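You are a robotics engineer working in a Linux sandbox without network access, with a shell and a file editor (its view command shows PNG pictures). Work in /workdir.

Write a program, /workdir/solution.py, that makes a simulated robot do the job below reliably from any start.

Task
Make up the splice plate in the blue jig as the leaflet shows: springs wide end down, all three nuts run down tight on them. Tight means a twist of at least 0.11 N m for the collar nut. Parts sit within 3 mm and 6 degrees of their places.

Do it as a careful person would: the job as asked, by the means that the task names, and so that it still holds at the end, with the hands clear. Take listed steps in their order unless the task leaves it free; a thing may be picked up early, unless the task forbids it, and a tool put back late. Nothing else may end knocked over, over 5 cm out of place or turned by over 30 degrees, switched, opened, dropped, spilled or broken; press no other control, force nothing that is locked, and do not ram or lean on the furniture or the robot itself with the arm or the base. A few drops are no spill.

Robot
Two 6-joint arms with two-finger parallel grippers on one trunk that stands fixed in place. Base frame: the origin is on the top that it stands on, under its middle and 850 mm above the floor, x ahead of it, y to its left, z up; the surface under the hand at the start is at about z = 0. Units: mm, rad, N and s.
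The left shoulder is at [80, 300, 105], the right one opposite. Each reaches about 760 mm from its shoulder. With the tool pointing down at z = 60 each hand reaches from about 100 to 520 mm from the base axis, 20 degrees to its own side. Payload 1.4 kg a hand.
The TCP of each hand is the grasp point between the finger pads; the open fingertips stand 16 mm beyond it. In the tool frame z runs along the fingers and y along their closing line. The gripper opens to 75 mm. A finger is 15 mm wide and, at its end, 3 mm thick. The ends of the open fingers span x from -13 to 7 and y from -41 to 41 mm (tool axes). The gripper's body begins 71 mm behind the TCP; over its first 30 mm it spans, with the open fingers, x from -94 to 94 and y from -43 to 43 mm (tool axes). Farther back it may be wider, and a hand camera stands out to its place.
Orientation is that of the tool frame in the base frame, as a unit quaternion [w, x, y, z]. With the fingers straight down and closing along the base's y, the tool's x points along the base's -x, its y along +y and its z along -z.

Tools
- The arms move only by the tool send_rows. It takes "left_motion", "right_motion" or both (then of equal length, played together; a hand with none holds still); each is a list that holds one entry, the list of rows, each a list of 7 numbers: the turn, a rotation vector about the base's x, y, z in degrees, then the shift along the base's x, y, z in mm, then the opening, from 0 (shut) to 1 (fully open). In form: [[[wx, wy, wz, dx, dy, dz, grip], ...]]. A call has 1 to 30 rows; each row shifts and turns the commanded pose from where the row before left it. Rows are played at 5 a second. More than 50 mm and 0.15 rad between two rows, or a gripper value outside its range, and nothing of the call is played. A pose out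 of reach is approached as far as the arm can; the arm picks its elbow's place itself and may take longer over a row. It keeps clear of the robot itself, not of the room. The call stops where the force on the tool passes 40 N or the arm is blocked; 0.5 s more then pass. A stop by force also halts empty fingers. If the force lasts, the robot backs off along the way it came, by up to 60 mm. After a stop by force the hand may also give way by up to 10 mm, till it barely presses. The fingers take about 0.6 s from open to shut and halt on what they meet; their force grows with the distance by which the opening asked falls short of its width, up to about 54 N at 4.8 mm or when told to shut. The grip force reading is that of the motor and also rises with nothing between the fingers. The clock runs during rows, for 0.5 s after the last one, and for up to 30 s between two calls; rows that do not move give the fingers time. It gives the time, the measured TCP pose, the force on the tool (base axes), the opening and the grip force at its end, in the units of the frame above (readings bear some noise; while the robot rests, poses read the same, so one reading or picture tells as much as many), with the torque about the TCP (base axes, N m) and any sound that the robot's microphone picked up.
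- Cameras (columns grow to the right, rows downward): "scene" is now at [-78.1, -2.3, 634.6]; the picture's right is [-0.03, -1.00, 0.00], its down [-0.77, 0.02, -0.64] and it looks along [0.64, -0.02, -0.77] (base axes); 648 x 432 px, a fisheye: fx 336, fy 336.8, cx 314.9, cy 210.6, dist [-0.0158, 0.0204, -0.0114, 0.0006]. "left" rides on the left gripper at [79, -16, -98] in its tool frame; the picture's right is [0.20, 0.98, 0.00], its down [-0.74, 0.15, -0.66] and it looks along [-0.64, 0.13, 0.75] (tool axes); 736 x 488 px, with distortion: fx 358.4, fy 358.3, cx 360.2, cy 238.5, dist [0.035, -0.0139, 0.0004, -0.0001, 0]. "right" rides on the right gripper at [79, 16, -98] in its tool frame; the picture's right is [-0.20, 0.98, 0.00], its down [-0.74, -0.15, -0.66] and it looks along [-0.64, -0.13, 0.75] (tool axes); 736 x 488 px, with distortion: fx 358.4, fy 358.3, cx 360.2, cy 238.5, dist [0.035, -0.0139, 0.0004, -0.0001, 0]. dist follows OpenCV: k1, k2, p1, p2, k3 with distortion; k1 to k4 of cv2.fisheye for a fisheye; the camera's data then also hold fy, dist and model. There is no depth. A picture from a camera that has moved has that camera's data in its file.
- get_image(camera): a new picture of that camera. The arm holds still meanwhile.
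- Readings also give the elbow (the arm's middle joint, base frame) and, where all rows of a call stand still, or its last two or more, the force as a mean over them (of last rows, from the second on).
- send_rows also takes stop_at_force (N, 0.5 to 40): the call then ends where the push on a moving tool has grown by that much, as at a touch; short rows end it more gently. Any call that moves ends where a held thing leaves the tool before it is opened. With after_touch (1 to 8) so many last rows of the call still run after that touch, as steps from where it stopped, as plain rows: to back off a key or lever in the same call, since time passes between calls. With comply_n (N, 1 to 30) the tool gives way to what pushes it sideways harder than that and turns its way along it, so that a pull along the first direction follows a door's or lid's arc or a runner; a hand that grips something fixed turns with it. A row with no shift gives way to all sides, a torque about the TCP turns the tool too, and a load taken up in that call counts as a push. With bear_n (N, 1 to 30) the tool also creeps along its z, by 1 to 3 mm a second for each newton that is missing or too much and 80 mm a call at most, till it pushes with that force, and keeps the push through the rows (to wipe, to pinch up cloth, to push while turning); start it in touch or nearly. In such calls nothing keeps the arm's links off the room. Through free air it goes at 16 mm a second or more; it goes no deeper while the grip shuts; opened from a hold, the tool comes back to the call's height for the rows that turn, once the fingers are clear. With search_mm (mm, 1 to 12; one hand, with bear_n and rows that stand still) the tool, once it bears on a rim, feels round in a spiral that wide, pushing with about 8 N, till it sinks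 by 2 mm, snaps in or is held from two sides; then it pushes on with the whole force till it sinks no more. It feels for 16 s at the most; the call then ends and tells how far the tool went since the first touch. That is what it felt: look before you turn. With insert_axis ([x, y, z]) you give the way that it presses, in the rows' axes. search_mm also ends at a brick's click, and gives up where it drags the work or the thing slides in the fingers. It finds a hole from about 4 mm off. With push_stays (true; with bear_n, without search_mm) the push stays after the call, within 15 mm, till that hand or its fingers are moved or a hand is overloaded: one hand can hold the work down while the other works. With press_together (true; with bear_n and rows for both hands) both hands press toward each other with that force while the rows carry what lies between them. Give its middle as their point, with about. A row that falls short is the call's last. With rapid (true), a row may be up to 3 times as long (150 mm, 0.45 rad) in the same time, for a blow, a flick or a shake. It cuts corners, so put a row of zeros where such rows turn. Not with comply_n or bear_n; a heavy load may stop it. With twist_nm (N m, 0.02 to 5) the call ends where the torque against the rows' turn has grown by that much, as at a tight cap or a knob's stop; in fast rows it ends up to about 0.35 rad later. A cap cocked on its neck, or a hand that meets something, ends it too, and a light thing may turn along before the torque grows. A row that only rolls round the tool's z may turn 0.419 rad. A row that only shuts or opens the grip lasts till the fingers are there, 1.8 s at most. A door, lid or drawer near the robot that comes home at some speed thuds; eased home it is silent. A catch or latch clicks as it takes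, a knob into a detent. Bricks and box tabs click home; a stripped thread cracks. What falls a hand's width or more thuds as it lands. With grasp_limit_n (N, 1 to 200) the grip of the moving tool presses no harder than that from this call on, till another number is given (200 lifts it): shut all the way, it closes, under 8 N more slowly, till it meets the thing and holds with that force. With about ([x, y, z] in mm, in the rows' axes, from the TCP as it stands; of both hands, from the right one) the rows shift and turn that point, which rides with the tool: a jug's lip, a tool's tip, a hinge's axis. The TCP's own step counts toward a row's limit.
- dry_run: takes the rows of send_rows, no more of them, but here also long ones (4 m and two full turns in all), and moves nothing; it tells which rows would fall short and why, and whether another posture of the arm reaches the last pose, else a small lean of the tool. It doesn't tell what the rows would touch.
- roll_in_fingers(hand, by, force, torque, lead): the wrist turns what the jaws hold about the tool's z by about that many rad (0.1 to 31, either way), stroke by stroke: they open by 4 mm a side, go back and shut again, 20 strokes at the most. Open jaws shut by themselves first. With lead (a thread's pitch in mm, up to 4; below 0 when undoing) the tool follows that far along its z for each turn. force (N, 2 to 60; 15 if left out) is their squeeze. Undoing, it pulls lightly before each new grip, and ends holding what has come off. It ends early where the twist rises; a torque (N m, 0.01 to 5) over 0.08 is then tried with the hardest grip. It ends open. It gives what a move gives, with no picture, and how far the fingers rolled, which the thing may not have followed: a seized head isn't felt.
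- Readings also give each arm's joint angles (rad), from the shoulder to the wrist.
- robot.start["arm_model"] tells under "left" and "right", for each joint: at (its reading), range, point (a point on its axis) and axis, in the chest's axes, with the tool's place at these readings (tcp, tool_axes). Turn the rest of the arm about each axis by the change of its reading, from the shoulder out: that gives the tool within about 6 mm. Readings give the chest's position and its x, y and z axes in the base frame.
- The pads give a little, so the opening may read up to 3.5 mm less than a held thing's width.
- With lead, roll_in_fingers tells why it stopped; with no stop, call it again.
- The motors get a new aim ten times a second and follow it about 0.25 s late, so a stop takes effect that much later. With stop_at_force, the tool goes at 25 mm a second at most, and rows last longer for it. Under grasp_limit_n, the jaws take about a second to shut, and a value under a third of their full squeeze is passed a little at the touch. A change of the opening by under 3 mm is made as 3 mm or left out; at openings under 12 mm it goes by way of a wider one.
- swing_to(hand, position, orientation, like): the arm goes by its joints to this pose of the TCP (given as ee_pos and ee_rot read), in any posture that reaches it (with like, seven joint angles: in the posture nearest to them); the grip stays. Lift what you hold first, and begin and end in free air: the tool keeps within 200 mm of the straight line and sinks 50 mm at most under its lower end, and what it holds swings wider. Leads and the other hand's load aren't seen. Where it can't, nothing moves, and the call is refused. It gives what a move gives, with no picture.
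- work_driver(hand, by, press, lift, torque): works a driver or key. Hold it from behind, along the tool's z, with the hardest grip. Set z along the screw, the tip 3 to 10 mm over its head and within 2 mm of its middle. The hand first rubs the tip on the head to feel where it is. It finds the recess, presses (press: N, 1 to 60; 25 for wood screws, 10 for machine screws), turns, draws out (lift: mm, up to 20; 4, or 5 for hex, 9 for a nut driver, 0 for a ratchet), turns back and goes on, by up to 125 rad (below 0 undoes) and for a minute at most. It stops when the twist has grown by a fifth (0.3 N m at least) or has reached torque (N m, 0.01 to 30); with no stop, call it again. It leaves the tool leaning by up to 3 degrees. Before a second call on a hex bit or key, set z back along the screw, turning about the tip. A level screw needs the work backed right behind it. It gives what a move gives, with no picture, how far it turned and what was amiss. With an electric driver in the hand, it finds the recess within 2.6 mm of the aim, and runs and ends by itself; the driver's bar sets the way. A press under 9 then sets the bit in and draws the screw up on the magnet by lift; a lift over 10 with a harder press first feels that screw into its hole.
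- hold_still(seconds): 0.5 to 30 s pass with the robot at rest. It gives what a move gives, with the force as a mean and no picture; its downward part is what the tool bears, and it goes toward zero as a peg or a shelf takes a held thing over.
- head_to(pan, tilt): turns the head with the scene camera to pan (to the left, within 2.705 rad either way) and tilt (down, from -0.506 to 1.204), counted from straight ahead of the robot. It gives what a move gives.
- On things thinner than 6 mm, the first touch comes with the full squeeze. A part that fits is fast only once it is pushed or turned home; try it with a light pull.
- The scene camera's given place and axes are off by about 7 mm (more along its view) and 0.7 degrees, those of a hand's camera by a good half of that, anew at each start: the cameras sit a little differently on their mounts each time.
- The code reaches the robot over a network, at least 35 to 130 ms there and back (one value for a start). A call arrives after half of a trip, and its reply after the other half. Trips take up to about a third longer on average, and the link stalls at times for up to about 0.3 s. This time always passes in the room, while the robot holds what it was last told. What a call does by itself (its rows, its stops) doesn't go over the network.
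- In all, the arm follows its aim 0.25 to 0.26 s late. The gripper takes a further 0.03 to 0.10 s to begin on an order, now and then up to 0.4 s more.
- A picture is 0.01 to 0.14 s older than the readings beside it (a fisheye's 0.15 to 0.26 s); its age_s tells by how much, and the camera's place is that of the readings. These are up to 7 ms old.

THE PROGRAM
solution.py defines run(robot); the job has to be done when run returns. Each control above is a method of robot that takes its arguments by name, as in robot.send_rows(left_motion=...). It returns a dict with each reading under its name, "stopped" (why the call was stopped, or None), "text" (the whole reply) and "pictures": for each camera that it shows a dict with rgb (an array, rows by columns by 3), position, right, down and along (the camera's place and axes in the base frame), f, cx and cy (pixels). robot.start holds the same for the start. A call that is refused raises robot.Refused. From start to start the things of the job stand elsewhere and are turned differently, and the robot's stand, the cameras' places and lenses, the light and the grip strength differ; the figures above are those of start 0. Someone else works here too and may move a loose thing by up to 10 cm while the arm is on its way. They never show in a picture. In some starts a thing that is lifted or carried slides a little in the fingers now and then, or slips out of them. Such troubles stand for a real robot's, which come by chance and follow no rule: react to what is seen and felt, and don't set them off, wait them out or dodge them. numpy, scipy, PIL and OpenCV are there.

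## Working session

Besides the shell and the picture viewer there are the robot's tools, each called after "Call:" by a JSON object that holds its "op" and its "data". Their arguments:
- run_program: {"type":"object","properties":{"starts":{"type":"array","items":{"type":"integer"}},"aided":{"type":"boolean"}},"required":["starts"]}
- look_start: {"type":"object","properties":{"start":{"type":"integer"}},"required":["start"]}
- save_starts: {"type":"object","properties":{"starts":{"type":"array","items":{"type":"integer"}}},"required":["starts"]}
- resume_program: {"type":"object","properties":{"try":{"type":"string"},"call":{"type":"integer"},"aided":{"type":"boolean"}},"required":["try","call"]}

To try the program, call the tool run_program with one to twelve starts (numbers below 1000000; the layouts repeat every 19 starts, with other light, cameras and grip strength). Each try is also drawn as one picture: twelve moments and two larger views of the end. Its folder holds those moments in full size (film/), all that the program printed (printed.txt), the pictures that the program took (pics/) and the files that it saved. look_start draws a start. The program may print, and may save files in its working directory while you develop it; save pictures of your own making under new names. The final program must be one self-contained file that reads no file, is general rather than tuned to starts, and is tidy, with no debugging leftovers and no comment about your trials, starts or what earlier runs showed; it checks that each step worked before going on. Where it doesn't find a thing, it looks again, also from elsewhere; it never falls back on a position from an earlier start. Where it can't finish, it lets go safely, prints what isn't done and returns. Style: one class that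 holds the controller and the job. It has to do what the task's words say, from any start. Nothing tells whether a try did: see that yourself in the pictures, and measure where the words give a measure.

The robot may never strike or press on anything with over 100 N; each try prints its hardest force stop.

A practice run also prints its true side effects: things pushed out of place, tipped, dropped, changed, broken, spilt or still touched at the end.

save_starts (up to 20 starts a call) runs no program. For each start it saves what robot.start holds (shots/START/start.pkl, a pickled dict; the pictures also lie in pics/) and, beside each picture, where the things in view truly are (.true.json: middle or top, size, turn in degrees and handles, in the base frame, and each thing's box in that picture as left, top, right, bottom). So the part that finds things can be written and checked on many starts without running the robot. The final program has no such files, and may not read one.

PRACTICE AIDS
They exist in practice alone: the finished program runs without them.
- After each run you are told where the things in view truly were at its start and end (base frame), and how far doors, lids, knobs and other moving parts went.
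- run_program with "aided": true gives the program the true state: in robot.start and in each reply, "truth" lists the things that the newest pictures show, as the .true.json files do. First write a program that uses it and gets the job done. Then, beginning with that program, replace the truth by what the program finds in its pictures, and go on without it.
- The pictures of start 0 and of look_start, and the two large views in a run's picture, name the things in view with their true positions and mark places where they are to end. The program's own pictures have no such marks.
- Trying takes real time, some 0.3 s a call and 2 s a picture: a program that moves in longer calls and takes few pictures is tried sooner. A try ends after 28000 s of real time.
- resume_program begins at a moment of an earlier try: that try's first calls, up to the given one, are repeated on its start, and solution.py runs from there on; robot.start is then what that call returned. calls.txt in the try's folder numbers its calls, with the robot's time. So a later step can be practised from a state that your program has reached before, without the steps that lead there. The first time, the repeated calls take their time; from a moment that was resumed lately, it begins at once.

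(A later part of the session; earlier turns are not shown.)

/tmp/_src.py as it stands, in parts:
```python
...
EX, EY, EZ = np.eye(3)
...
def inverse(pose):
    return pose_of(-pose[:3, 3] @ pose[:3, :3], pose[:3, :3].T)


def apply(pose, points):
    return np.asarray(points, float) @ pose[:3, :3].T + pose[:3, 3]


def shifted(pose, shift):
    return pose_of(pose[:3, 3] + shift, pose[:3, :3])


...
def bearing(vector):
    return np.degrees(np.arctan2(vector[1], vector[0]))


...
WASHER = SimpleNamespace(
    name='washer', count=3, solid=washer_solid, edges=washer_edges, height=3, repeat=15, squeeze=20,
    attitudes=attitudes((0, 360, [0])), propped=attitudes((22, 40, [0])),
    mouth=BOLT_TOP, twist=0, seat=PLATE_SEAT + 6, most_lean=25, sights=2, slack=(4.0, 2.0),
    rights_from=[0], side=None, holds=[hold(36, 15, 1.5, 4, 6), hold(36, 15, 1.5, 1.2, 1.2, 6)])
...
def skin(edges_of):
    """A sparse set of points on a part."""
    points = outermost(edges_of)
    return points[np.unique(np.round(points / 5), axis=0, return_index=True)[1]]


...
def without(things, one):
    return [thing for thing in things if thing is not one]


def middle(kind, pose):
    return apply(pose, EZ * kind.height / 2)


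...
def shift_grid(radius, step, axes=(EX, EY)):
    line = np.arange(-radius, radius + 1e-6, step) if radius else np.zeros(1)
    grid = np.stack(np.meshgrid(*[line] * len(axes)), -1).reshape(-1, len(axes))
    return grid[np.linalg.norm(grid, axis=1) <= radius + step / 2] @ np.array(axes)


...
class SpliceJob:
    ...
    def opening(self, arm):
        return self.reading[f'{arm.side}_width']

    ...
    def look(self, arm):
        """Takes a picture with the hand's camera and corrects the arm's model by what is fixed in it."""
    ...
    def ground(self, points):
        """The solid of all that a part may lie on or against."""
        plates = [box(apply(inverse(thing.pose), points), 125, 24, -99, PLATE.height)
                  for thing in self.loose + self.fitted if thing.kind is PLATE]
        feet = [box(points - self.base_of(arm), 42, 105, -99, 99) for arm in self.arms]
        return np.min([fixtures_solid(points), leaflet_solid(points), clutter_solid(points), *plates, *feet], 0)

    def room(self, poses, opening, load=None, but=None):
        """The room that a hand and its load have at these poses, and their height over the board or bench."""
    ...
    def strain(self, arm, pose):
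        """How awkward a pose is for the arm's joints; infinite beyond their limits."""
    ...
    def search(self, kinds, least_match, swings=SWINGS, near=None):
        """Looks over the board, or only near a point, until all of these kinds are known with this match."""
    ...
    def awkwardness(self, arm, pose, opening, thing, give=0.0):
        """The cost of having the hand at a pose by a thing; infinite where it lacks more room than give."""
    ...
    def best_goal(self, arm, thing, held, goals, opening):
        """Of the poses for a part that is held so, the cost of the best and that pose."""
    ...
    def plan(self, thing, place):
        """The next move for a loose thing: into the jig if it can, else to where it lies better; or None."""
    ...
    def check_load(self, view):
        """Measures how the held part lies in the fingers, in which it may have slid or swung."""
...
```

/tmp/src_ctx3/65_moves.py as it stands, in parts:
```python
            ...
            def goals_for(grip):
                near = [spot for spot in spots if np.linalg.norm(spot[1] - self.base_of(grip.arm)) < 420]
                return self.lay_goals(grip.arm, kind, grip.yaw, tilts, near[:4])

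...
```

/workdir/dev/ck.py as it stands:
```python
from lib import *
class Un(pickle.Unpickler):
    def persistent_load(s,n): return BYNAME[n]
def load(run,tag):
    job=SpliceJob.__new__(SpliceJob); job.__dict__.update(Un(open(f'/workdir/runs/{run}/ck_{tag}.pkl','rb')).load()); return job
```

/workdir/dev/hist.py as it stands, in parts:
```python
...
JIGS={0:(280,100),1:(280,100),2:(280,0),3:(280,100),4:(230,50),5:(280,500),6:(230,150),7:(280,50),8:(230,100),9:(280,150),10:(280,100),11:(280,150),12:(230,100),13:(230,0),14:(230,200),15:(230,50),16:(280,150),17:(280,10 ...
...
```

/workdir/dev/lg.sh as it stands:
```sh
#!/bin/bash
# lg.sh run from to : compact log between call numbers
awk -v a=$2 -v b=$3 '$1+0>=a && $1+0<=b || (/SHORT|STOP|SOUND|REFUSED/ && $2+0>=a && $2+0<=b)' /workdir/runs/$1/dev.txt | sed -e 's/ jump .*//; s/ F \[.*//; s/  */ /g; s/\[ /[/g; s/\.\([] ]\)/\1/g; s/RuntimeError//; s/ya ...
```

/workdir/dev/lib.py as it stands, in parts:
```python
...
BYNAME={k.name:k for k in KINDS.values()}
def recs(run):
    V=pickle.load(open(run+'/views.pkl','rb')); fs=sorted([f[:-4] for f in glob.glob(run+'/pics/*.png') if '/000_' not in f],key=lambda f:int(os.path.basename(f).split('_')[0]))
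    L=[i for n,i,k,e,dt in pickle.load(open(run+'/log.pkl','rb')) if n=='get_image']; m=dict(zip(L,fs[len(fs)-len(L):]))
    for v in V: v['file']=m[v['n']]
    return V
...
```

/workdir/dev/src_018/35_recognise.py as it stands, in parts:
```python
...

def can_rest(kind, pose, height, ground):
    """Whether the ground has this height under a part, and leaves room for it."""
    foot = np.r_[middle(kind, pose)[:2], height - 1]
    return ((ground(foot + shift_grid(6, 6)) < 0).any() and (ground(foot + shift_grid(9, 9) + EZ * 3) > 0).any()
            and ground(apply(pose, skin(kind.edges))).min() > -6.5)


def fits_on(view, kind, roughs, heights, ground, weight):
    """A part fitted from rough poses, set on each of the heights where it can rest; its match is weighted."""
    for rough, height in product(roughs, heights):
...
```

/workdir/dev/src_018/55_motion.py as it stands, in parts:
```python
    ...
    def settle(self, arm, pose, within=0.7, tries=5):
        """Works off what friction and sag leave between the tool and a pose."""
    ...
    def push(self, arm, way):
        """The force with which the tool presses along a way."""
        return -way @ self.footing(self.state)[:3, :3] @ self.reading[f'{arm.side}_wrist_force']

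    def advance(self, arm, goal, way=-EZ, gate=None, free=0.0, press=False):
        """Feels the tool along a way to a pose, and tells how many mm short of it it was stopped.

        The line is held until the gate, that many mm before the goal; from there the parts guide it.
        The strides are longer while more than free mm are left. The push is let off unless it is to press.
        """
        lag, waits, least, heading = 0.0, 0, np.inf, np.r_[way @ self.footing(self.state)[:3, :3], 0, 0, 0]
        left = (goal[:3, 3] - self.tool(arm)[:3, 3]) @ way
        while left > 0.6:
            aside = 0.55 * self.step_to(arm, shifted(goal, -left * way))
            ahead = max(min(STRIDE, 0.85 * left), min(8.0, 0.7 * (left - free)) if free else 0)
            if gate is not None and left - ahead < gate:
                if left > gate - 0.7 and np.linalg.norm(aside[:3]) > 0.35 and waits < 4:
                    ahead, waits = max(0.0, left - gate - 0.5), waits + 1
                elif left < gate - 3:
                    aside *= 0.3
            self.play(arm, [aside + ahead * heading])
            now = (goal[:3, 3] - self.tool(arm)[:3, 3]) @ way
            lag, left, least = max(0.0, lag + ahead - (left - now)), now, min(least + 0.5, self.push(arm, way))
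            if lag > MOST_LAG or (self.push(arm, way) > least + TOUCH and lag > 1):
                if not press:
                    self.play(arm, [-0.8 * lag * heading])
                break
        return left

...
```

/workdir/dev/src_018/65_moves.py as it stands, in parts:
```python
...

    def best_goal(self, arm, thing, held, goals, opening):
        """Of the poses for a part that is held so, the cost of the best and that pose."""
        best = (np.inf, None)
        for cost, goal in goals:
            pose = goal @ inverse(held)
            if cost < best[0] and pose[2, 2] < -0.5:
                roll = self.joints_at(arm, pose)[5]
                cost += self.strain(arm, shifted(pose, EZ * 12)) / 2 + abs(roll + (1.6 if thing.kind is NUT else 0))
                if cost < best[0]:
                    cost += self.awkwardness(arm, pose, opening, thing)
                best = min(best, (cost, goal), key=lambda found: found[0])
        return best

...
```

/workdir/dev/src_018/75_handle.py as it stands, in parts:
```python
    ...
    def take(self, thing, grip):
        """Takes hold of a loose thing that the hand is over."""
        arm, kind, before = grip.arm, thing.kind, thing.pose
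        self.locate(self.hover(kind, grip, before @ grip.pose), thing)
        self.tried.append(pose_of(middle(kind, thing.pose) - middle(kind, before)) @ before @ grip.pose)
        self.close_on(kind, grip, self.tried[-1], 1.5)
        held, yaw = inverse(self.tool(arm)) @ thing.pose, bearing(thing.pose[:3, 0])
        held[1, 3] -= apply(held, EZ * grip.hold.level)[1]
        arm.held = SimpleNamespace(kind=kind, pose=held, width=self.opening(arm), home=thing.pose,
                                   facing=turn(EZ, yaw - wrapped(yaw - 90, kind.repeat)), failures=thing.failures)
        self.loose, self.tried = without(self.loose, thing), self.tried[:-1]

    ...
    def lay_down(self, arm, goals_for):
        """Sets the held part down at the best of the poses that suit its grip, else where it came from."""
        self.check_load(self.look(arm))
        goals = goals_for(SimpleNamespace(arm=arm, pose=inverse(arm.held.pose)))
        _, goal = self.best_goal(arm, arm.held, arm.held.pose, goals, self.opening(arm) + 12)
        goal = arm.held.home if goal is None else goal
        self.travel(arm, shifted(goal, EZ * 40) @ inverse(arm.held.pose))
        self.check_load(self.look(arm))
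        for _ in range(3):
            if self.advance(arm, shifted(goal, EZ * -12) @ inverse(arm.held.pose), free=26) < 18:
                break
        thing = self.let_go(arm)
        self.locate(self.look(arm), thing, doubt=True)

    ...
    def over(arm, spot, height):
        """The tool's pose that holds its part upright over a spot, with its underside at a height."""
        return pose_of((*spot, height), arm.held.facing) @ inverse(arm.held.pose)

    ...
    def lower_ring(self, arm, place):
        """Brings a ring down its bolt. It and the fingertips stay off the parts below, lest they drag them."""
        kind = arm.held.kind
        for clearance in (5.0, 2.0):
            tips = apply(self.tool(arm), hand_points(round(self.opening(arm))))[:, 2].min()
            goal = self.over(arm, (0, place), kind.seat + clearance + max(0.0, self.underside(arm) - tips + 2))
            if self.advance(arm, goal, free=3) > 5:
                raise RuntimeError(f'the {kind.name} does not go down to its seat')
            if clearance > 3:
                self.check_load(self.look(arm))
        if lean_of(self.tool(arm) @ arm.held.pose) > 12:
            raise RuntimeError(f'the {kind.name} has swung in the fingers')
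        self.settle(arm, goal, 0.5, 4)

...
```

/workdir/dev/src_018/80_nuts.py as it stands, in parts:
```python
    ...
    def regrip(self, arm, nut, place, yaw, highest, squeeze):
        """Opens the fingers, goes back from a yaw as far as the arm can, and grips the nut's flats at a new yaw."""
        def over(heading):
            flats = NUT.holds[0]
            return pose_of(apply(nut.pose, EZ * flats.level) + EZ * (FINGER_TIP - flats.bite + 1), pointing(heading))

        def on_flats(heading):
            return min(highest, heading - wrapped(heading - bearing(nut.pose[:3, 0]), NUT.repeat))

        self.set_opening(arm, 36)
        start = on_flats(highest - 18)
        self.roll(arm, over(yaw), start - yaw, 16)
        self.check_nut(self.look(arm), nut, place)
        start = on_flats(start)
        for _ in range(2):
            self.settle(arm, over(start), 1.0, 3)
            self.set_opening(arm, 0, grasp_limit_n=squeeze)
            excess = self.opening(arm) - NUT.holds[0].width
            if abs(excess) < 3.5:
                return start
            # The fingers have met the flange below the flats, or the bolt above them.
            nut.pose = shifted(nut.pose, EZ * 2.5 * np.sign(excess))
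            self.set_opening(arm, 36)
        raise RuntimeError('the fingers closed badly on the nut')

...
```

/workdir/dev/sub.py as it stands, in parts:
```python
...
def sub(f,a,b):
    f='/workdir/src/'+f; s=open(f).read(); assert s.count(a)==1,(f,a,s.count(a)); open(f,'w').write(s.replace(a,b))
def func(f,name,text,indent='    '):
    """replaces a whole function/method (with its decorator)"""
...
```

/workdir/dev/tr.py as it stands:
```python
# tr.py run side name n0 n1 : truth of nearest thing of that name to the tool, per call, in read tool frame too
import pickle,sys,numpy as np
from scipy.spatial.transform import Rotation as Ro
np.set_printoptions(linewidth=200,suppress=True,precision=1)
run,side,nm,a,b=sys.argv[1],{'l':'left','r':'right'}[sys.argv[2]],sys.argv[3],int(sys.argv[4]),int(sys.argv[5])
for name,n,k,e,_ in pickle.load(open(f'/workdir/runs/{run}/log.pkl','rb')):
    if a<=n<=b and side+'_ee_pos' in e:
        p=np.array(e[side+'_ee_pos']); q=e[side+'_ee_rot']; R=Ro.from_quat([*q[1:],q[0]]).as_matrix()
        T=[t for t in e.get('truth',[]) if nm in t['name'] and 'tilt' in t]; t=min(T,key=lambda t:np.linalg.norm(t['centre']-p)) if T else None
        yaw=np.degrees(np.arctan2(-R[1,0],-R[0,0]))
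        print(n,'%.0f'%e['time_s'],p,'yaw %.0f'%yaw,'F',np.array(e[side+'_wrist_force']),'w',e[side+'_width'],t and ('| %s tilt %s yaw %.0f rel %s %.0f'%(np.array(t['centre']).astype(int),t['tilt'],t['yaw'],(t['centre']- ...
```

```bash
cd /workdir/dev; export OMP_NUM_THREADS=1 OPENBLAS_NUM_THREADS=1; cat > t125.py <<'EOF'
from ck import *
run='018_start125'; job=load(run,'washer100'); V={r['n']:r for r in recs('/workdir/runs/'+run)}
L={n:e for _,n,k,e,_ in pickle.load(open(f'/workdir/runs/{run}/log.pkl','rb'))}
r=V[548]; job.loose=[SimpleNamespace(kind=BYNAME[k],pose=p,match=.8,failures=0) for k,p in r['loose']]
th=[t for t in job.loose if t.kind is WASHER]; print([t.pose[:3,3] for t in th]); th=th[0]
job.reading=L[547]
m=job.plan(th,100.); g=m.grip; print(g.arm.side,g.lean,g.pose.round(2),m.direct)
goals=m.goals_for(g); print(len(goals),sorted({tuple(p[:3,3].round()) for c,p in goals}))
print(job.best_goal(g.arm,th,inverse(g.pose),goals,47))
for c,goal in goals:
    pose=goal@g.pose; s1=job.strain(g.arm,shifted(pose,EZ*12)); s2=job.awkwardness(g.arm,pose,47,th)
    if s2<np.inf or s1<np.inf: print(goal[:3,3],round(bearing(-pose[:3,0])),'%.1f %.1f %.1f'%(c,s1,s2),job.room([pose],47,but=th))
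r=V[557]; arm=g.arm; job.loose=without(job.loose,th); arm.held=SimpleNamespace(kind=WASHER,pose=r['held'][1]); print(inverse(arm.held.pose).round(2))
goals=m.goals_for(SimpleNamespace(arm=arm,pose=inverse(arm.held.pose)))
for c,goal in goals:
    pose=goal@inverse(arm.held.pose); s1=job.strain(g.arm,shifted(pose,EZ*12)); s2=job.awkwardness(g.arm,pose,47,arm.held)
    if s2<np.inf or s1<np.inf: print(goal[:3,3],round(bearing(-pose[:3,0])),'%.1f %.1f %.1f'%(c,s1,s2),job.room([pose],47,but=arm.held))
EOF
python t125.py 2>&1 | cut -c1-160 | head -80
```

```text
[array([  -0.26, -384.92,   21.02])]
right 0 [[-0.97 -0.26  0.    0.  ]
 [-0.26  0.97  0.    0.  ]
 [ 0.    0.   -1.   15.  ]
 [ 0.    0.    0.    1.  ]] False
48 [(np.float64(-66.0), np.float64(-240.0), np.float64(12.0)), (np.float64(-66.0), np.float64(-210.0), np.float64(12.0)), (np.float64(-66.0), np.float64(-180.0)
(np.float64(6.191911780004959), array([[   0.71,   -0.71,    0.  ,  -66.  ],
       [   0.71,    0.71,    0.  , -210.  ],
       [   0.  ,    0.  ,    1.  ,   12.  ],
       [   0.  ,    0.  ,    0.  ,    1.  ]]))
[ -66. -210.   12.] 0 3.6 0.0 2.5 (np.float64(16.0), np.float64(-2.5))
[ -66. -210.   12.] 30 3.6 0.0 2.5 (np.float64(9.861561236693888), np.float64(-2.5))
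[ -66. -210.   12.] 60 3.6 0.0 2.5 (np.float64(17.133597240411746), np.float64(-2.5))
[ -66. -210.   12.] 90 3.6 0.0 2.5 (np.float64(10.912656397217745), np.float64(-2.5))
[ -66. -210.   12.] 120 3.6 0.0 2.5 (np.float64(22.167091019948543), np.float64(-2.5))
[ -66. -210.   12.] 150 3.6 0.0 2.5 (np.float64(9.093612044262755), np.float64(-2.5))
[ -66. -210.   12.] -60 3.6 1.5 4.0 (np.float64(20.430105132727647), np.float64(-2.5))
[ -66. -210.   12.] -30 3.6 0.0 2.5 (np.float64(9.861561236693888), np.float64(-2.5))
[ -20. -180.   12.] 0 3.7 0.0 2.5 (np.float64(12.900000000000006), np.float64(-2.5))
[ -20. -180.   12.] 30 3.7 0.0 6.0 (np.float64(4.644715882128139), np.float64(-2.5))
[ -20. -180.   12.] 60 3.7 0.0 4.8 (np.float64(5.488879134500621), np.float64(-2.5))
[ -20. -180.   12.] 90 3.7 0.0 4.8 (np.float64(5.488879134500621), np.float64(-2.5))
[ -20. -180.   12.] 120 3.7 0.0 8.5 (np.float64(2.97651174758526), np.float64(-2.5))
[ -20. -180.   12.] 150 3.7 0.0 2.5 (np.float64(8.845551858548276), np.float64(-2.5))
[ -20. -180.   12.] -60 3.7 0.1 2.6 (np.float64(20.48887913450062), np.float64(-2.5))
[ -20. -180.   12.] -30 3.7 0.0 2.5 (np.float64(13.633597240411746), np.float64(-2.5))
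[ -66. -180.   12.] 0 3.8 0.0 2.5 (np.float64(12.900000000000006), np.float64(-2.5))
[ -66. -180.   12.] 30 3.8 0.0 4.8 (np.float64(5.488879134500621), np.float64(-2.5))
[ -66. -180.   12.] 60 3.8 0.0 2.5 (np.float64(7.605283441983531), np.float64(-2.5))
[ -66. -180.   12.] 90 3.8 0.0 2.5 (np.float64(9.211542744330963), np.float64(-2.5))
[ -66. -180.   12.] 120 3.8 0.0 2.5 (np.float64(13.457952893393895), np.float64(-2.5))
[ -66. -180.   12.] 150 3.8 0.0 2.5 (np.float64(9.093612044262755), np.float64(-2.5))
[ -66. -180.   12.] 180 3.8 5.1 7.6 (np.float64(18.0), np.float64(-2.5))
[ -66. -180.   12.] -60 3.8 3.5 6.0 (np.float64(21.5), np.float64(-2.5))
[ -66. -180.   12.] -30 3.8 0.0 2.5 (np.float64(9.861561236693888), np.float64(-2.5))
[ -66. -240.   12.] 0 4.7 0.0 2.5 (np.float64(16.0), np.float64(-2.5))
[ -66. -240.   12.] 30 4.7 0.0 2.5 (np.float64(8.694684303175897), np.float64(-2.5))
[ -66. -240.   12.] 60 4.7 0.0 2.7 (np.float64(6.8553156968240785), np.float64(-2.5))
[ -66. -240.   12.] 90 4.7 0.0 2.5 (np.float64(11.549999999999997), np.float64(-2.5))
[ -66. -240.   12.] 120 4.7 0.0 2.5 (np.float64(12.662822173508914), np.float64(-2.5))
[ -66. -240.   12.] 150 4.7 0.0 2.5 (np.float64(9.093612044262755), np.float64(-2.5))
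[ -66. -240.   12.] -60 4.7 0.0 5.0 (np.float64(5.3455518585482835), np.float64(-2.5))
[ -66. -240.   12.] -30 4.7 0.0 2.5 (np.float64(9.861561236693888), np.float64(-2.5))
[[-1.    0.02  0.    0.7 ]
 [ 0.02  1.    0.   -0.03]
 [-0.    0.   -1.   13.83]
 [ 0.    0.    0.    1.  ]]
[ -66. -210.   12.] 0 3.6 0.0 inf (np.float64(14.911906416324719), np.float64(-3.728649975581199))
[ -66. -210.   12.] 30 3.6 0.0 inf (np.float64(10.260116378847812), np.float64(-3.728649975581199))
[ -66. -210.   12.] 60 3.6 0.0 inf (np.float64(16.785730325084955), np.float64(-3.728649975581199))
[ -66. -210.   12.] 90 3.6 0.0 inf (np.float64(10.846377424248999), np.float64(-3.728649975581199))
[ -66. -210.   12.] 120 3.6 0.0 inf (np.float64(21.621387785158845), np.float64(-3.728649975581199))
[ -66. -210.   12.] 150 3.6 0.0 inf (np.float64(8.743405774210487), np.float64(-3.728649975581199))
[ -66. -210.   12.] -60 3.6 1.5 inf (np.float64(19.85246038632954), np.float64(-3.728649975581199))
[ -66. -210.   12.] -30 3.6 0.0 inf (np.float64(10.169920593388241), np.float64(-3.728649975581199))
[ -20. -180.   12.] 0 3.7 0.0 inf (np.float64(12.924756973105303), np.float64(-3.728649975581199))
[ -20. -180.   12.] 30 3.7 0.0 inf (np.float64(4.674010621581807), np.float64(-3.728649975581199))
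[ -20. -180.   12.] 60 3.7 0.0 inf (np.float64(4.665135386311476), np.float64(-3.728649975581199))
[ -20. -180.   12.] 90 3.7 0.0 inf (np.float64(4.617560387846908), np.float64(-3.728649975581199))
[ -20. -180.   12.] 120 3.7 0.0 inf (np.float64(2.868464186737558), np.float64(-3.728649975581199))
[ -20. -180.   12.] 150 3.7 0.0 inf (np.float64(8.4860292197491), np.float64(-3.728649975581199))
[ -20. -180.   12.] -60 3.7 0.1 inf (np.float64(19.127781520048323), np.float64(-3.728649975581199))
[ -20. -180.   12.] -30 3.7 0.0 inf (np.float64(13.981495008886043), np.float64(-3.728649975581199))
[ -66. -180.   12.] 0 3.8 0.0 inf (np.float64(12.924860395456449), np.float64(-3.728649975581199))
[ -66. -180.   12.] 30 3.8 0.0 inf (np.float64(4.741561683548966), np.float64(-3.728649975581199))
[ -66. -180.   12.] 60 3.8 0.0 inf (np.float64(6.798944773884685), np.float64(-3.728649975581199))
[ -66. -180.   12.] 90 3.8 0.0 inf (np.float64(9.146241274159806), np.float64(-3.728649975581199))
[ -66. -180.   12.] 120 3.8 0.0 inf (np.float64(12.880266356764935), np.float64(-3.728649975581199))
[ -66. -180.   12.] 150 3.8 0.0 inf (np.float64(8.743405774210487), np.float64(-3.728649975581199))
[ -66. -180.   12.] 180 3.8 5.1 inf (np.float64(17.549810147210223), np.float64(-3.728649975581199))
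[ -66. -180.   12.] -60 3.8 3.5 inf (np.float64(20.86797433035838), np.float64(-3.728649975581199))
[ -66. -180.   12.] -30 3.8 0.0 inf (np.float64(10.169920593388241), np.float64(-3.728649975581199))
[ -66. -240.   12.] 0 4.7 0.0 inf (np.float64(14.911906416324719), np.float64(-3.728649975581199))
[ -66. -240.   12.] 30 4.7 0.0 inf (np.float64(8.085130501508466), np.float64(-3.728649975581199))
[ -66. -240.   12.] 60 4.7 0.0 inf (np.float64(7.451711823287582), np.float64(-3.728649975581199))
[ -66. -240.   12.] 90 4.7 0.0 inf (np.float64(11.536918840519256), np.float64(-3.728649975581199))
[ -66. -240.   12.] 120 4.7 0.0 inf (np.float64(13.272503916770717), np.float64(-3.728649975581199))
[ -66. -240.   12.] 150 4.7 0.0 inf (np.float64(8.743405774210487), np.float64(-3.728649975581199))
[ -66. -240.   12.] -60 4.7 0.0 inf (np.float64(5.008847735673697), np.float64(-3.728649975581199))
[ -66. -240.   12.] -30 4.7 0.0 inf (np.float64(10.169920593388241), np.float64(-3.728649975581199))
```

```bash
cd /workdir/dev; export OMP_NUM_THREADS=1 OPENBLAS_NUM_THREADS=1; python hist.py 018_start122 100; grep -n "FITTED\|PINCH\|UNFIT" ../runs/018_start122/dev.txt | cut -c1-200; grep "TROUBLE" ../runs/018_*/dev.txt | grep -v start125 | cut -c9-200
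```

```text
1J0,0 121B1,0 122B0,0 123B0,1 124B0,0 243P0,0 294W-1,0 441S-1,0 636N0,0,84 639B1,0 639N1,0,83 641B0,1 641N0,1,83 642B0,0 642W-2,0 642S-3,0 642N-1,0,84 648B-1,0 648N-1,0,83 649B0,0 649N0,0,83 654W-1,0 655S-2,0 655N0,0,81 661N0,0,80 668B0,-1 668N0,-1,79 669B0,0 669N0,0,79 674N-1,0,79 675B-1,-1 675W-2,0 675S-3,0 675N-2,-1,78 676B0,0 676S-2,0 676N0,0,78 680S-3,0 681P0,-1 681B-1,-1 681N-2,-1,77 682B0,0 682N0,0,77 686N0,-1,77 687B-1,-1 687N-1,-1,76 688B0,0 688N0,0,76 693B0,-1 693N-1,-1,75 694B0,0 694N0,0,75 698N-1,0,75 699P0,0 699N0,0,74 704B-1,0 704N-1,0,74 705P-1,0 705B0,0 705S-2,0 705N0,0,74 706P-1,-1 706S-3,0 788S-2,0 789S-3,0 810B0,-1 810N0,-1,74 817S-2,-1 818S-3,-1 822P0,-1 822S-2,-1 823N0,-1,75 824S-3,0 824N0,-1,74 829S-2,-1 830B0,0 830S-3,0 830N0,0,74 838S-2,0 839P-1,-1 839S-3,0 901P0,0 960P0,-1 973B0,-1 973S-3,-1 973N0,-1,74 974B0,0 974S-2,0 974N0,0,74 975S-3,0
37: 127 t350 FITTED bolt 100.0 [('bolt', [0, 100, 52], 0, -91)]
53: 166 t392 FITTED bolt 0.0 [('bolt', [0, 0, 52], 0, -91)]
69: 207 t436 FITTED bolt -100.0 [('bolt', [0, -100, 52], 0, 91)]
89: 254 t492 FITTED plate 0.0 [('plate', [0, 0, 40], 0, 90), ('bolt', [0, 0, 52], 0, -91)]
109: 299 t544 FITTED washer 100.0 [('bolt', [0, 100, 52], 0, -91), ('washer', [-1, 100, 44], 0, 60)]
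129: 349 t608 FITTED washer 0.0 [('plate', [0, 0, 40], 0, 90), ('washer', [-1, 0, 44], 0, -120), ('bolt', [0, 0, 52], 0, -91)]
149: 393 t659 FITTED washer -100.0 [('bolt', [0, -100, 52], 0, 91), ('washer', [1, -101, 44], 0, -60)]
177: 448 t740 FITTED spring 100.0 [('bolt', [0, 100, 52], 0, -91), ('washer', [-1, 100, 44], 0, 60), ('spring', [-1, 100, 57], 0, 56)]
201: 500 t815 FITTED spring 0.0 [('plate', [0, 0, 40], 0, 90), ('washer', [-1, 0, 44], 0, -120), ('spring', [0, 0, 57], 0, 16), ('bolt', [0, 0, 52], 0, -91)]
226: 547 t880  PINCH spring [  1.6 -98.8  57. ] lean 0.1 yaw -135 | true [  1. -99.  57.] tilt 0 yaw -149.0
232: 569 t908 FITTED spring -100.0 [('bolt', [0, -100, 52], 0, 91), ('washer', [1, -101, 44], 0, -60), ('spring', [0, -100, 57], 0, -149)]
283: 708 t1148 FITTED nut 100.0 [('bolt', [0, 100, 52], 0, -92), ('washer', [-2, 100, 44], 0, 60), ('spring', [-3, 100, 57], 0, 56), ('nut', [0, 100, 74], 0, -34)]
332: 841 t1372 FITTED nut 0.0 [('plate', [-1, -1, 40], 0, 90), ('washer', [-2, 0, 44], 0, -120), ('spring', [-1, 0, 57], 0, 16), ('bolt', [0, 0, 52], 0, -92), ('nut', [0, 0, 74], 0, 36)]
381: 977 t1586 FITTED nut -100.0 [('bolt', [0, -100, 52], 0, 88), ('washer', [1, -101, 44], 0, -60), ('spring', [-1, -100, 57], 0, -149), ('nut', [0, -100, 74], 0, -88)]
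018_start109/dev.txt: 176 t341 TROUBLE RuntimeError('the bolt is no longer where it was seen') ['attempt', 'bring', 'take', 'take', 'locate', 'locate']
018_start109/dev.txt: 348 t587 TROUBLE RuntimeError('the bolt is no longer where it was seen') ['attempt', 'bring', 'lay_down', 'locate', 'locate']
018_start109/dev.txt: 620 t939 TROUBLE RuntimeError('the spring is no longer where it was seen') ['attempt', 'bring', 'approach', 'locate', 'locate']
018_start109/dev.txt: 635 t970 TROUBLE RuntimeError('the spring is no longer where it was seen') ['attempt', 'bring', 'approach', 'locate', 'locate']
018_start114/dev.txt: 843 t1251 TROUBLE RuntimeError('the nut is no longer on its bolt') ['attempt', 'bring', 'run_down', 'regrip', 'check_nut', 'check_nut']
018_start115/dev.txt: 529 t722 TROUBLE RuntimeError('the washer slipped out of the fingers') ['attempt', 'bring', 'lift', 'glide', 'play']
018_start115/dev.txt: 713 t977 TROUBLE RuntimeError('the spring is no longer where it was seen') ['attempt', 'bring', 'approach', 'locate', 'locate']
018_start120/dev.txt: 106 t341 TROUBLE RuntimeError('the bolt is no longer where it was seen') ['attempt', 'bring', 'approach', 'locate', 'locate']
018_start120/dev.txt: 468 t824 TROUBLE RuntimeError('the spring slipped out of the fingers') ['attempt', 'bring', 'lift', 'glide', 'play']
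018_start120/dev.txt: 843 t1396 TROUBLE RuntimeError('the nut is no longer on its bolt') ['attempt', 'bring', 'run_down', 'regrip', 'check_nut', 'check_nut']
018_start120/dev.txt: 993 t1612 TROUBLE RuntimeError('the nut is no longer where it was seen') ['attempt', 'bring', 'lay_down', 'locate', 'locate']
018_start130/dev.txt: 188 t421 TROUBLE RuntimeError('the bolt is no longer where it was seen') ['attempt', 'bring', 'lay_down', 'locate', 'locate']
018_start130/dev.txt: 613 t999 TROUBLE RuntimeError('the spring is no longer where it was seen') ['attempt', 'bring', 'approach', 'locate', 'locate']
018_start130/dev.txt:1028 t1670 TROUBLE RuntimeError('the nut slipped out of the fingers') ['attempt', 'bring', 'lay_down', 'travel', 'route', 'sweep', 'play']
018_start97/dev.txt: 604 t950 TROUBLE RuntimeError('the spring is no longer where it was seen') ['attempt', 'bring', 'approach', 'locate', 'locate']
018_start97/dev.txt: 890 t1416 TROUBLE RuntimeError('the nut slipped out of the fingers') ['attempt', 'bring', 'lay_down', 'travel', 'route', 'sweep', 'play']
```

```bash
cd /workdir/dev; export OMP_NUM_THREADS=1 OPENBLAS_NUM_THREADS=1; ./lg.sh 018_start122 625 662; python tr.py 018_start122 l nut 634 656 | cut -c1-140; cat hist.py
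```

```text
 626 t1005 load 0.57 d [-1 -0 0 -0 1 -0] nut [-1.2 99.8 120 ] lean 0.9 yaw -150 | true [-2 100 120] tilt 1 yaw 91
 626 t1005 bolt True bolt [0.3 100.3 52 ] lean 0.0 yaw 90 | true [0 100 52] tilt 0 yaw -91
 632 t1010 adv 6 short -0.2 miss [0.1 -0.8 -0.2]
 633 t1010 load 0.48 d [-0 -0 0 0 1 -0] nut [0.4 100.7 90.8] lean 1.1 yaw -150 | true [0 101 92] tilt 1 yaw 91
 638 t1014 adv 5 short 3.1 miss [-0.3 0.9 3.1]
 639 t1017 roll -186 True tool [1.7 102.6 94.7] w 19.7
 643 t1022 nut dz 1.5 dyaw 13 nut [-0.8 102.1 82.2] lean 0.3 yaw 39 | true [-1 100 84] tilt 0 yaw 97
 648 t1032 roll -246 True tool [-0.5 101.3 98.5] w 17.9
 651 t1038 nut dz 1.5 dyaw 23 nut [-0.2 100.3 82.5] lean 0.3 yaw 57 | true [0 100 83] tilt 0 yaw -123
 655 t1046 roll -246 True tool [0 100.6 98.5] w 17.7
 658 t1051 nut dz 1.2 dyaw 4 nut [0.2 99.6 82.5] lean 0.2 yaw 57 | true [0 100 81] tilt 0 yaw -3
 661 t1058 roll -212 True tool [1.2 100.9 98.4] w 20.1
634 1011 [229.7 202.2 101.1] yaw 34 F [ 3.4 -0.8  1. ] w 19.7 | [229 200  89] tilt 1 yaw 91 rel [ 1.8 -1.8 12.1] 57 
635 1012 [230.2 201.5  97.9] yaw 34 F [ 3.2 -0.2  1.2] w 19.7 | [230 200  86] tilt 2 yaw 91 rel [ 1.1 -1.5 11.9] 57 
636 1012 [230.5 202.5  95.4] yaw 34 F [2.4 0.5 0.9] w 19.7 | [230 200  84] tilt 1 yaw 91 rel [ 1.9 -2.2 11.3] 57 
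637 1013 [230.4 202.5  95. ] yaw 34 F [ 1.9 -0.1  6.1] w 19.7 | [230 200  84] tilt 1 yaw 91 rel [ 1.8 -2.2 10.9] 57 
638 1014 [230.1 202.8  94.1] yaw 34 F [ 2.1 -0.7 13.1] w 19.7 | [230 200  84] tilt 1 yaw 91 rel [ 1.8 -2.6 10. ] 57 
639 1017 [233.7 212.5  91. ] yaw -150 F [-2.1 -2.1 15.6] w 19.7 | [231 200  83] tilt 0 yaw -93 rel [-8.2  9.8  8. ] 57 
641 1019 [237.3 208.9  90.9] yaw -151 F [-0.8 -1.6 16.1] w 35.5 | [230 201  83] tilt 0 yaw -96 rel [-9.8  3.6  8.3] 55 
642 1022 [234.1 201.8  88.1] yaw 87 F [ 3.  -0.6 -0.2] w 35.9 | [229 200  84] tilt 0 yaw 97 rel [2.2 4.9 4.2] 10 
644 1024 [234.1 209.2  93.1] yaw 95 F [-1.   0.3 -1.2] w 35.9 | [229 200  84] tilt 0 yaw 97 rel [9.  5.6 9. ] 2 
645 1025 [233.1 206.1  96.1] yaw 95 F [ 1.1 -0.3  0.6] w 35.9 | [229 200  84] tilt 0 yaw 97 rel [ 5.9  4.3 12.1] 2 
646 1026 [232.9 205.9  95.6] yaw 96 F [-2.2 -0.1 -0.5] w 35.9 | [229 200  84] tilt 0 yaw 97 rel [ 5.7  4.  11.7] 1 
647 1028 [232.7 205.2  96.3] yaw 95 F [-1.6  0.6  1.1] w 20.1 | [229 200  84] tilt 0 yaw 97 rel [ 5.   3.7 12.4] 2 
648 1032 [232.6 211.8  94.7] yaw -149 F [1.8 0.6 1.2] w 17.9 | [229 200  83] tilt 1 yaw -123 rel [-9.2  8.6 11.5] 26 
649 1034 [232.3 211.8  94.3] yaw -150 F [ 1.3 -1.4  2.1] w 35.9 | [230 200  83] tilt 0 yaw -123 rel [-7.9  9.4 11. ] 27 
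650 1038 [233.4 206.1  93.9] yaw 92 F [ 1.3 -0.5  1.8] w 35.9 | [230 200  83] tilt 0 yaw -123 rel [ 6.1  3.2 10.9] 145 
652 1039 [232.8 204.   94.7] yaw 95 F [ 1.   0.  -1.2] w 35.9 | [230 200  83] tilt 0 yaw -123 rel [ 3.9  2.6 11.8] 142 
653 1040 [232.9 203.4  95.1] yaw 95 F [-0.1  0.8 -1.3] w 35.9 | [230 200  83] tilt 0 yaw -123 rel [ 3.3  2.7 12.2] 142 
654 1042 [232.9 202.6  95.9] yaw 96 F [-1.3  3.2 -0.1] w 17.7 | [230 200  83] tilt 0 yaw -117 rel [ 2.4  2.6 13. ] 147 
655 1046 [233.  211.1  94.8] yaw -149 F [ 0.4 -1.6  3.9] w 17.7 | [230 200  81] tilt 0 yaw -2 rel [-8.3  8.5 13.5] 147 
656 1048 [232.2 210.5  94.4] yaw -150 F [ 1.9 -2.   1.8] w 35.7 | [230 200  81] tilt 0 yaw -3 rel [-7.1  8.4 13.1] 147 
import pickle,glob,sys,numpy as np
JIGS={0:(280,100),1:(280,100),2:(280,0),3:(280,100),4:(230,50),5:(280,500),6:(230,150),7:(280,50),8:(230,100),9:(280,150),10:(280,100),11:(280,150),12:(230,100),13:(230,0),14:(230,200),15:(230,50),16:(280,150),17:(280,100),18:(280,200)}
def hist(run,place):
    s=int(run.split('start')[-1]); J=np.array([*JIGS[s%19],0.]); L=pickle.load(open(run+'/log.pkl','rb')); last={}; out=[]
    for name,n,k,e,_ in L:
        for t in e.get('truth') or []:
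            c=np.array(t['centre'])-J-[0,place*(t['name'] not in('splice plate','bolt jig')),0]
            if np.abs(c[:2]).max()<7 and c[2]<{'bare bolt':54,'splice plate':42,'dished washer':46,'cone spring':58,'collar nut':86,'bolt jig':99}.get(t['name'],0):
                v=tuple(c[:2].astype(int).tolist())+((int(c[2]),) if 'nut' in t['name'] else ())
                if last.get(t['name'])!=v: out.append((n,t['name'].split()[1][0].upper(),v))
                last[t['name']]=v
    return out,last
if __name__=='__main__':
  if len(sys.argv)==3 and 'start' in sys.argv[1]:
    print(' '.join('%d%s%s'%(n,k,','.join(map(str,v))) for n,k,v in hist('/workdir/runs/'+sys.argv[1],float(sys.argv[2]))[0]))
  else:
    from collections import Counter
    C={k:Counter() for k in('dished washer','cone spring','splice plate','bare bolt')}
    for run in sorted(sum([glob.glob(f'/workdir/runs/{p}_start*') for p in sys.argv[1:]],[])):
        for p in (100,0,-100):
            o,l=hist(run,p)
            if l.get('collar nut',(0,0,0))[2]!=74: continue
            for k in C:
                if k in l:
                    d=round(float(np.hypot(*l[k])),1); C[k][d]+=1
                    if d>2.3: print(run[-12:],p,k,l)
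    for k in C: print(k,sorted(C[k].items()))
```

```bash
cd /workdir/dev; export OMP_NUM_THREADS=1 OPENBLAS_NUM_THREADS=1; cat > jump.py <<'EOF'
import pickle,glob,sys,numpy as np,collections
from hist import JIGS
np.set_printoptions(linewidth=200,suppress=True,precision=1)
A=collections.defaultdict(list); ev=collections.Counter(); cnt=collections.Counter()
for run in sorted(sum([glob.glob(f'/workdir/runs/{p}_start*') for p in sys.argv[1:]],[])):
    L=[x for x in pickle.load(open(run+'/log.pkl','rb')) if x[0]=='send_rows']; s=int(run.split('start')[-1]); J=np.array([*JIGS[s%19],0.])
    lastn=-99; k=0; tags={}
    for i,(name,n,kw,e,_) in enumerate(L):
        if 'twist_nm' in kw:
            side='left' if 'left_motion' in kw else 'right'
            k=0 if n-lastn>22 else k+1; lastn=n; tags[i]='stroke%d'%min(k,2)
            j=next((j for j in range(i+1,min(len(L),i+6)) if L[j][2][side+'_motion'][0][0][6]>0.3),None)
            if j is None: continue
            d=np.array(L[j][3][side+'_ee_pos'])-L[j-1][3][side+'_ee_pos']; A[min(k,3)].append([np.hypot(*d[:2]),d[2]]); tags[j]='open%d'%min(k,2); tags[j+1]='back%d'%min(k,2)
    prev={}; started=False
    for i,(name,n,kw,e,_) in enumerate(L):
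        started|=i in tags; cnt[tags.get(i,'other')]+=started
        for t in e.get('truth') or []:
            if t['name'] in('cone spring','dished washer'):
                c=np.array(t['centre'])-J; p=round(c[1]/100)
                if abs(c[0])<8 and abs(c[1]-100*p)<8 and c[2]<58:
                    key=(t['name'],p)
                    if key in prev and started and np.abs(c-prev[key])[:2].max()>=2: ev[tags.get(i,'other')]+=1; print(run[-12:],n,tags.get(i,'other'),key,prev[key][:2]-[0,100*p],c[:2]-[0,100*p])
                    prev[key]=c
for k in sorted(A):
    a=np.array(A[k]); print(k,len(a),'lateral',np.percentile(a[:,0],[50,90,99]),'z',np.percentile(a[:,1],[1,10,50,90]))
print(ev,cnt)
EOF
python jump.py 016 017 018 | cut -c1-200 | tail -40
```

```text
/017_start96 857 stroke2 ('cone spring', -1) [2. 0.] [0. 0.]
/017_start96 923 stroke0 ('cone spring', -1) [-1.  0.] [1. 0.]
/017_start97 733 stroke0 ('dished washer', 1) [ 1. -2.] [ 3. -2.]
/017_start97 733 stroke0 ('cone spring', 0) [ 0. -1.] [ 2. -2.]
018_start109 916 stroke0 ('cone spring', 1) [ 2. -1.] [ 0. -1.]
018_start114 845 other ('cone spring', -1) [0. 0.] [2. 1.]
018_start114 877 other ('cone spring', -1) [2. 1.] [ 2. -1.]
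018_start115 1039 other ('cone spring', -1) [-1. -1.] [-3. -1.]
018_start115 1057 stroke1 ('cone spring', -1) [-3. -1.] [-1. -1.]
018_start116 634 back0 ('cone spring', 1) [1. 0.] [-2.  0.]
018_start116 634 back0 ('cone spring', 0) [ 1. -1.] [-1. -1.]
018_start119 680 stroke2 ('dished washer', -1) [-1.  0.] [1. 0.]
018_start119 680 stroke2 ('cone spring', -1) [0. 0.] [ 2. -1.]
018_start120 841 open0 ('cone spring', 0) [-2. -1.] [-1.  3.]
018_start120 875 other ('cone spring', 0) [-1.  3.] [ 1. -1.]
018_start122 642 back0 ('cone spring', 1) [-1.  0.] [-3.  0.]
018_start122 699 stroke2 ('dished washer', -1) [ 0. -1.] [ 2. -1.]
018_start122 705 stroke2 ('dished washer', -1) [ 2. -1.] [-1. -1.]
018_start122 705 stroke2 ('cone spring', -1) [0. 1.] [-3.  0.]
018_start127 709 stroke2 ('dished washer', -1) [ 0. -1.] [ 2. -1.]
018_start127 709 stroke2 ('cone spring', -1) [0. 0.] [2. 0.]
018_start127 715 stroke2 ('dished washer', -1) [ 2. -1.] [-1. -1.]
018_start127 715 stroke2 ('cone spring', -1) [2. 0.] [-1.  0.]
018_start130 856 stroke2 ('dished washer', 0) [ 0. -1.] [ 2. -1.]
018_start130 856 stroke2 ('dished washer', -1) [1. 0.] [3. 0.]
018_start130 856 stroke2 ('cone spring', -1) [ 0. -1.] [ 3. -1.]
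018_start130 864 stroke2 ('dished washer', -1) [3. 0.] [0. 0.]
018_start130 864 stroke2 ('cone spring', -1) [ 3. -1.] [ 0. -1.]
018_start132 651 stroke2 ('dished washer', -1) [0. 1.] [2. 1.]
018_start132 659 stroke2 ('dished washer', -1) [1. 1.] [-1.  1.]
018_start132 659 stroke2 ('cone spring', -1) [1. 0.] [-1.  0.]
/018_start97 742 stroke0 ('cone spring', 1) [0. 0.] [2. 1.]
/018_start97 809 stroke2 ('dished washer', -1) [ 0. -1.] [3. 0.]
/018_start97 809 stroke2 ('cone spring', -1) [ 1. -1.] [ 3. -1.]
/018_start97 861 other ('cone spring', 0) [3. 1.] [1. 0.]
0 103 lateral [1.2 4.1 8.3] z [-4.5 -2.9 -1.6  0.8]
1 99 lateral [0.7 1.7 3. ] z [-3.2 -1.4 -0.4  0.2]
2 99 lateral [0.8 1.5 2.3] z [-2.1 -1.5 -0.5  0.2]
3 708 lateral [0.8 1.7 2.9] z [-1.7 -0.8 -0.1  0.3]
Counter({'stroke2': 77, 'other': 11, 'back0': 7, 'open0': 6, 'stroke0': 5, 'stroke1': 1}) Counter({'other': 7021, 'stroke2': 807, 'open2': 807, 'back2': 807, 'stroke0': 109, 'open0': 103, 'back0': 103
```

```bash
cd /workdir/dev; export OMP_NUM_THREADS=1 OPENBLAS_NUM_THREADS=1; cat > ringf.py <<'EOF'
import pickle,glob,sys,re,numpy as np
np.set_printoptions(linewidth=200,suppress=True,precision=1)
out=[]
for run in sorted(sum([glob.glob(f'/workdir/runs/{p}_start*') for p in sys.argv[1:]],[])):
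    L={n:(kw,e) for name,n,kw,e,_ in pickle.load(open(run+'/log.pkl','rb')) if name=='send_rows'}
    lines=open(run+'/dev.txt').read().split('\n'); kind=None
    for i,l in enumerate(lines):
        m=re.search(r'ATTEMPT (\w+)',l)
        if m: kind=m[1]
        a=re.match(r'\s*(\d+) t\d+\s+adv (\d+) short (\S+)',l); b=i and re.match(r'\s*(\d+) t\d+\s+adv (\d+) short (\S+)',lines[i-1])
        if a and b and kind in('washer','spring'):
            def seq(m): 
                n,c=int(m[1]),int(m[2]); o=[]
                for j in range(n-c+1,n+1):
                    kw,e=L[j]; side='left' if 'left_motion' in kw else 'right'; p=L[j-1][1] if j-1 in L else L[j-2][1]
                    o.append((e[side+'_wrist_force'][2],-kw[side+'_motion'][0][0][5],p[side+'_ee_pos'][2]-e[side+'_ee_pos'][2]))
                return o
            least=np.inf; worst=-9
            for f,_,_ in seq(b): least=min(least+.5,f)
            lag=0
            for f,cmd,got in seq(a):
                least=min(least+.5,f); lag=max(0,lag+cmd-got)
                if lag>1: worst=max(worst,f-least)
            out.append((worst,run[-12:],a[1],kind,np.array(seq(b))[:,0],np.array(seq(a))[:,0]))
out.sort(key=lambda x:-x[0]); print(len(out),np.percentile([o[0] for o in out],[50,90,97]))
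for o in out[:10]: print('%.1f'%o[0],*o[1:])
EOF
python ringf.py 016 017 018
```

```text
212 [0.  1.7 2.7]
9.2 018_start125 494 washer [1.9 2.2 2.  3.4 5.8 6.3 4.  6.8] [ 8.7 10.7 11.8 14.7 16.1 14.2 17.2]
3.0 017_start106 1018 spring [ 1.2  1.8  2.2 -1.8 -2.2  2.2  1.  -2.8 -0.9  0.7] [ 0.3  1.3 -1.3  2.2  1.3]
3.0 017_start108 480 washer [1.5 0.8 1.7 0.3 0.8 1. ] [ 1.3  1.4 -1.   2.5  1.4]
2.9 018_start120 425 washer [ 1.4  0.4  1.9 -0.3 -0.9 -1.3] [-2.5  1.   1.4  0.5]
2.8 018_start120 381 washer [0.6 1.4 1.3 1.8 1.6] [ 1.   0.9 -2.1 -1.3  1.7]
2.7 /016_start89 321 washer [ 1.6 -2.3 -1.6  2.1 -0.6  2.4  1.3  2.3] [ 1.1  1.6  0.5  1.1 -2.   1.2]
2.7 018_start115 502 washer [ 1.1  2.   1.6 -2.6  1. ] [0.8 1.6 1.5 1.3]
2.6 /016_start90 404 washer [ 1.2  1.1 -0.1  0.8  1.6  1.6  0.9 -1.6  1.7] [ 0.8  1.8 -1.3  1.8  0.8]
2.4 /016_start92 646 spring [2.7 1.3 2.7 2.  1.  2.5 1.5] [ 1.7  1.5  2.1  0.3  1.5  1.  -1.3  1.6]
2.4 018_start114 305 washer [1.3 1.6 1.1 1.1 1.5] [ 1.2  1.  -2.   0.6  1.4 -0.6  1.4]
```

```bash
cd /workdir; cat > /tmp/ed.py <<'EOF'
import sys; sys.path.insert(0,'/workdir/dev')
from sub import sub, func
func('35_recognise.py','can_rest','''
def can_rest(kind, pose, height, ground):
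    """Whether the ground has this height under a part, and leaves room for it."""
    foot = np.r_[middle(kind, pose)[:2], height - 1]
    around = foot + shift_grid(9, 3)
    surface = (ground(around) < 0) & (ground(around + EZ * 3) > 0)
    return (surface.any() and (ground(foot + shift_grid(6, 6)) < 0).any()
            and ground(apply(pose, skin(kind.edges))).min() > -6.5)
''',indent='')
# lay_down: tolerance
sub('65_moves.py','def best_goal(self, arm, thing, held, goals, opening):','def best_goal(self, arm, thing, held, goals, opening, give=0.0):')
sub('65_moves.py','cost += self.awkwardness(arm, pose, opening, thing)\n','cost += self.awkwardness(arm, pose, opening, thing, give)\n')
sub('75_handle.py','''        _, goal = self.best_goal(arm, arm.held, arm.held.pose, goals, self.opening(arm) + 12)
''','''        _, goal = self.best_goal(arm, arm.held, arm.held.pose, goals, self.opening(arm) + 12, give=4.0)
''')
# baseline of the push
sub('55_motion.py','def advance(self, arm, goal, way=-EZ, gate=None, free=0.0, press=False):','def advance(self, arm, goal, way=-EZ, gate=None, free=0.0, press=False, least=np.inf):')
sub('55_motion.py','''        The strides are longer while more than free mm are left. The push is let off unless it is to press.
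''','''        The strides are longer while more than free mm are left. A touch shows as a rise of the push over
        the least that was read; the push is then let off, unless it is to press.
''')
sub('55_motion.py','lag, waits, least, heading = 0.0, 0, np.inf, np.r_','lag, waits, heading = 0.0, 0, np.r_')
sub('75_handle.py','''        arm.held = SimpleNamespace(kind=kind, pose=held, width=self.opening(arm), home=thing.pose,
''','''        arm.held = SimpleNamespace(kind=kind, pose=held, width=self.opening(arm), home=thing.pose, free_push=np.inf,
''')
sub('75_handle.py','''            self.check_load(self.look(arm))
            inside = self.over''','''            self.check_load(self.look(arm))
            arm.held.free_push = self.push(arm, -EZ)
            inside = self.over''')
sub('75_handle.py','if self.advance(arm, goal, free=3) > 5:','if self.advance(arm, goal, free=3, least=arm.held.free_push + 1) > 5:')
sub('80_nuts.py','''        start = on_flats(highest - 18)
''','''        self.settle(arm, over(yaw), 2.5, 2)
        start = on_flats(highest - 18)
''')
EOF
python /tmp/ed.py; head -30 dev/scan2.py; head -20 dev/det4.py; ls -lt dev/*.py | head -30 | awk '{print $6,$7,$8,$9}' | tr '\n' ';'
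```

```text
# scan2.py runs... : replays the first search's views through scan and lists what is wrong
from plantest import *
from multiprocessing import Pool
def work(run):
    s=int(run.split('start')[-1])%19; job=mkjob(s); J=jig_of(run); job.loose=[]; t0=time.process_time(); o=[run]; T={}; n=0
    V=recs(run)
    for r in V:
        if r['tag'] not in('survey','inspect_point','calibrate','cal'): break
        for t in r['truth'] or []:
            if t['name'] in KINDS: T[tuple(np.round(t['centre']))]=t
        if r['tag'][:3]!='cal' and job.missing(FAIR): job.scan(loadview(r)); n+=1
    o[0]+=' views %d cpu %.0f missing %s'%(n,time.process_time()-t0,[k.name for k in job.missing(FAIR)])
    for th in sorted(job.loose,key=lambda t:t.kind.name):
        c=middle(th.kind,th.pose); t=min(T.values(),key=lambda t:np.linalg.norm(t['centre']-J-c)); e=c-(t['centre']-J)
        ok=KINDS[t['name']] is th.kind and np.linalg.norm(e)<8 and abs(lean_of(th.pose)-t['tilt'])<10
        if not ok or th.match<.5 or t['tilt']>3: o.append(f"  {'ok ' if ok else 'BAD'} {th.kind.name} {th.match:.2f} {c.round()} lean {lean_of(th.pose):.0f} | {t['name']} {t['tilt']} e {e.round()}")
    for t in T.values():
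        if min(np.linalg.norm(t['centre']-J-middle(th.kind,th.pose)) for th in job.loose)>15: o.append(f"  UNSEEN {t['name']} {t['centre']-J} {t['tilt']}")
    return '\n'.join(o)
cv2.setNumThreads(1)
print('\n'.join(Pool(2).map(work,[r for a in sys.argv[1:] for r in sorted(glob.glob(f'/workdir/runs/{a}*')) if os.path.exists(r+'/views.pkl')],1)))
from lib import *
import collections
D=pickle.load(open('/tmp/det3.pkl','rb')); S=collections.defaultdict(list)
for d in D: S[d['run'],d['n'],d['spot']].append(d)
def ev(score,show=0):
    R=collections.defaultdict(list)
    for key,L in S.items():
        b=max(L,key=score); b['s']=score(b); hasok=any(d['ok'] for d in L); near=min(d['e'] for d in L)
        R['ok'+b['kind'] if b['ok'] else 'wrong' if hasok else 'nofit' if b['e']<30 else 'false'].append((b,max([d for d in L if d['ok']],key=score,default=None)))
    for k in sorted(R):
        s=np.sort([b['s'] for b,_ in R[k]]); print(' ',k,len(s),s[:6] if k[:2]=='ok' else s[-8:],'med %.2f'%np.median(s))
    for k in ('wrong','nofit','false'):
        for b,o in sorted(R[k],key=lambda x:-x[0]['s'])[:show]:
            print(k,b['run'][-2:],b['n'],b['kind'],b['family'],'g',b['g'],'s%.2f m%.2f b%.2f ring%.2f sh%.2f warm%.2f gr%.2f d%.0f'%(b['s'],b['match'],b['bal'],b['ring'],b['share'],b['warm'],b['green'],b['d']),middle(BYNAME[b['kind']],b['pose']).round(),'| e%.0f'%b['e'],b['t'] and (b['t']['name'],b['t']['tilt']),o and 'ok %.2f'%score(o))
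if __name__=='__main__':
    print(len(S))
    ev(lambda d:d['match']*min(1,d['share']+.25)*(.95 if d['family'] else 1))
    print(); ev(lambda d:(d['match']+d['bal'])/2*min(1,d['share']+.25)*(.9 if d['family'] else 1),12)
    for k in ('bolt','nut','spring','washer'):
        a=np.array([[d['warm'],d['green'],d['ring']] for d in D if d['ok'] and d['kind']==k and d['match']>.4]); print(k,np.percentile(a,[0,5,50,95,100],axis=0).T)
Dec 27 04:28 dev/ringf.py;Dec 27 04:28 dev/jump.py;Dec 27 04:27 dev/t125.py;Dec 27 04:26 dev/locstat.py;Dec 27 03:45 dev/e9.py;Dec 27 03:43 dev/hist.py;Dec 27 03:42 dev/t111.py;Dec 27 03:42 dev/ed.py;Dec 27 03:41 dev/t109b.py;Dec 27 03:40 dev/t109.py;Dec 27 03:40 dev/wrig.py;Dec 27 01:52 dev/nearleaf.py;Dec 27 01:50 dev/devjob.py;Dec 27 01:49 dev/t94.py;Dec 27 01:48 dev/nutstat.py;Dec 27 01:45 dev/show.py;Dec 27 00:48 dev/e8.py;Dec 27 00:47 dev/names.py;Dec 27 00:47 dev/fake.py;Dec 27 00:34 dev/reg2.py;Dec 27 00:34 dev/regview.py;Dec 27 00:33 dev/ba.py;Dec 27 00:31 dev/rel2.py;Dec 27 00:30 dev/rel5.py;Dec 27 00:30 dev/rel4.py;Dec 27 00:29 dev/rel3.py;Dec 27 00:25 dev/seatview.py;Dec 27 00:24 dev/mounts2.py;Dec 27 00:24 dev/t.py;Dec 27 00:23 dev/mounts.py;
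```

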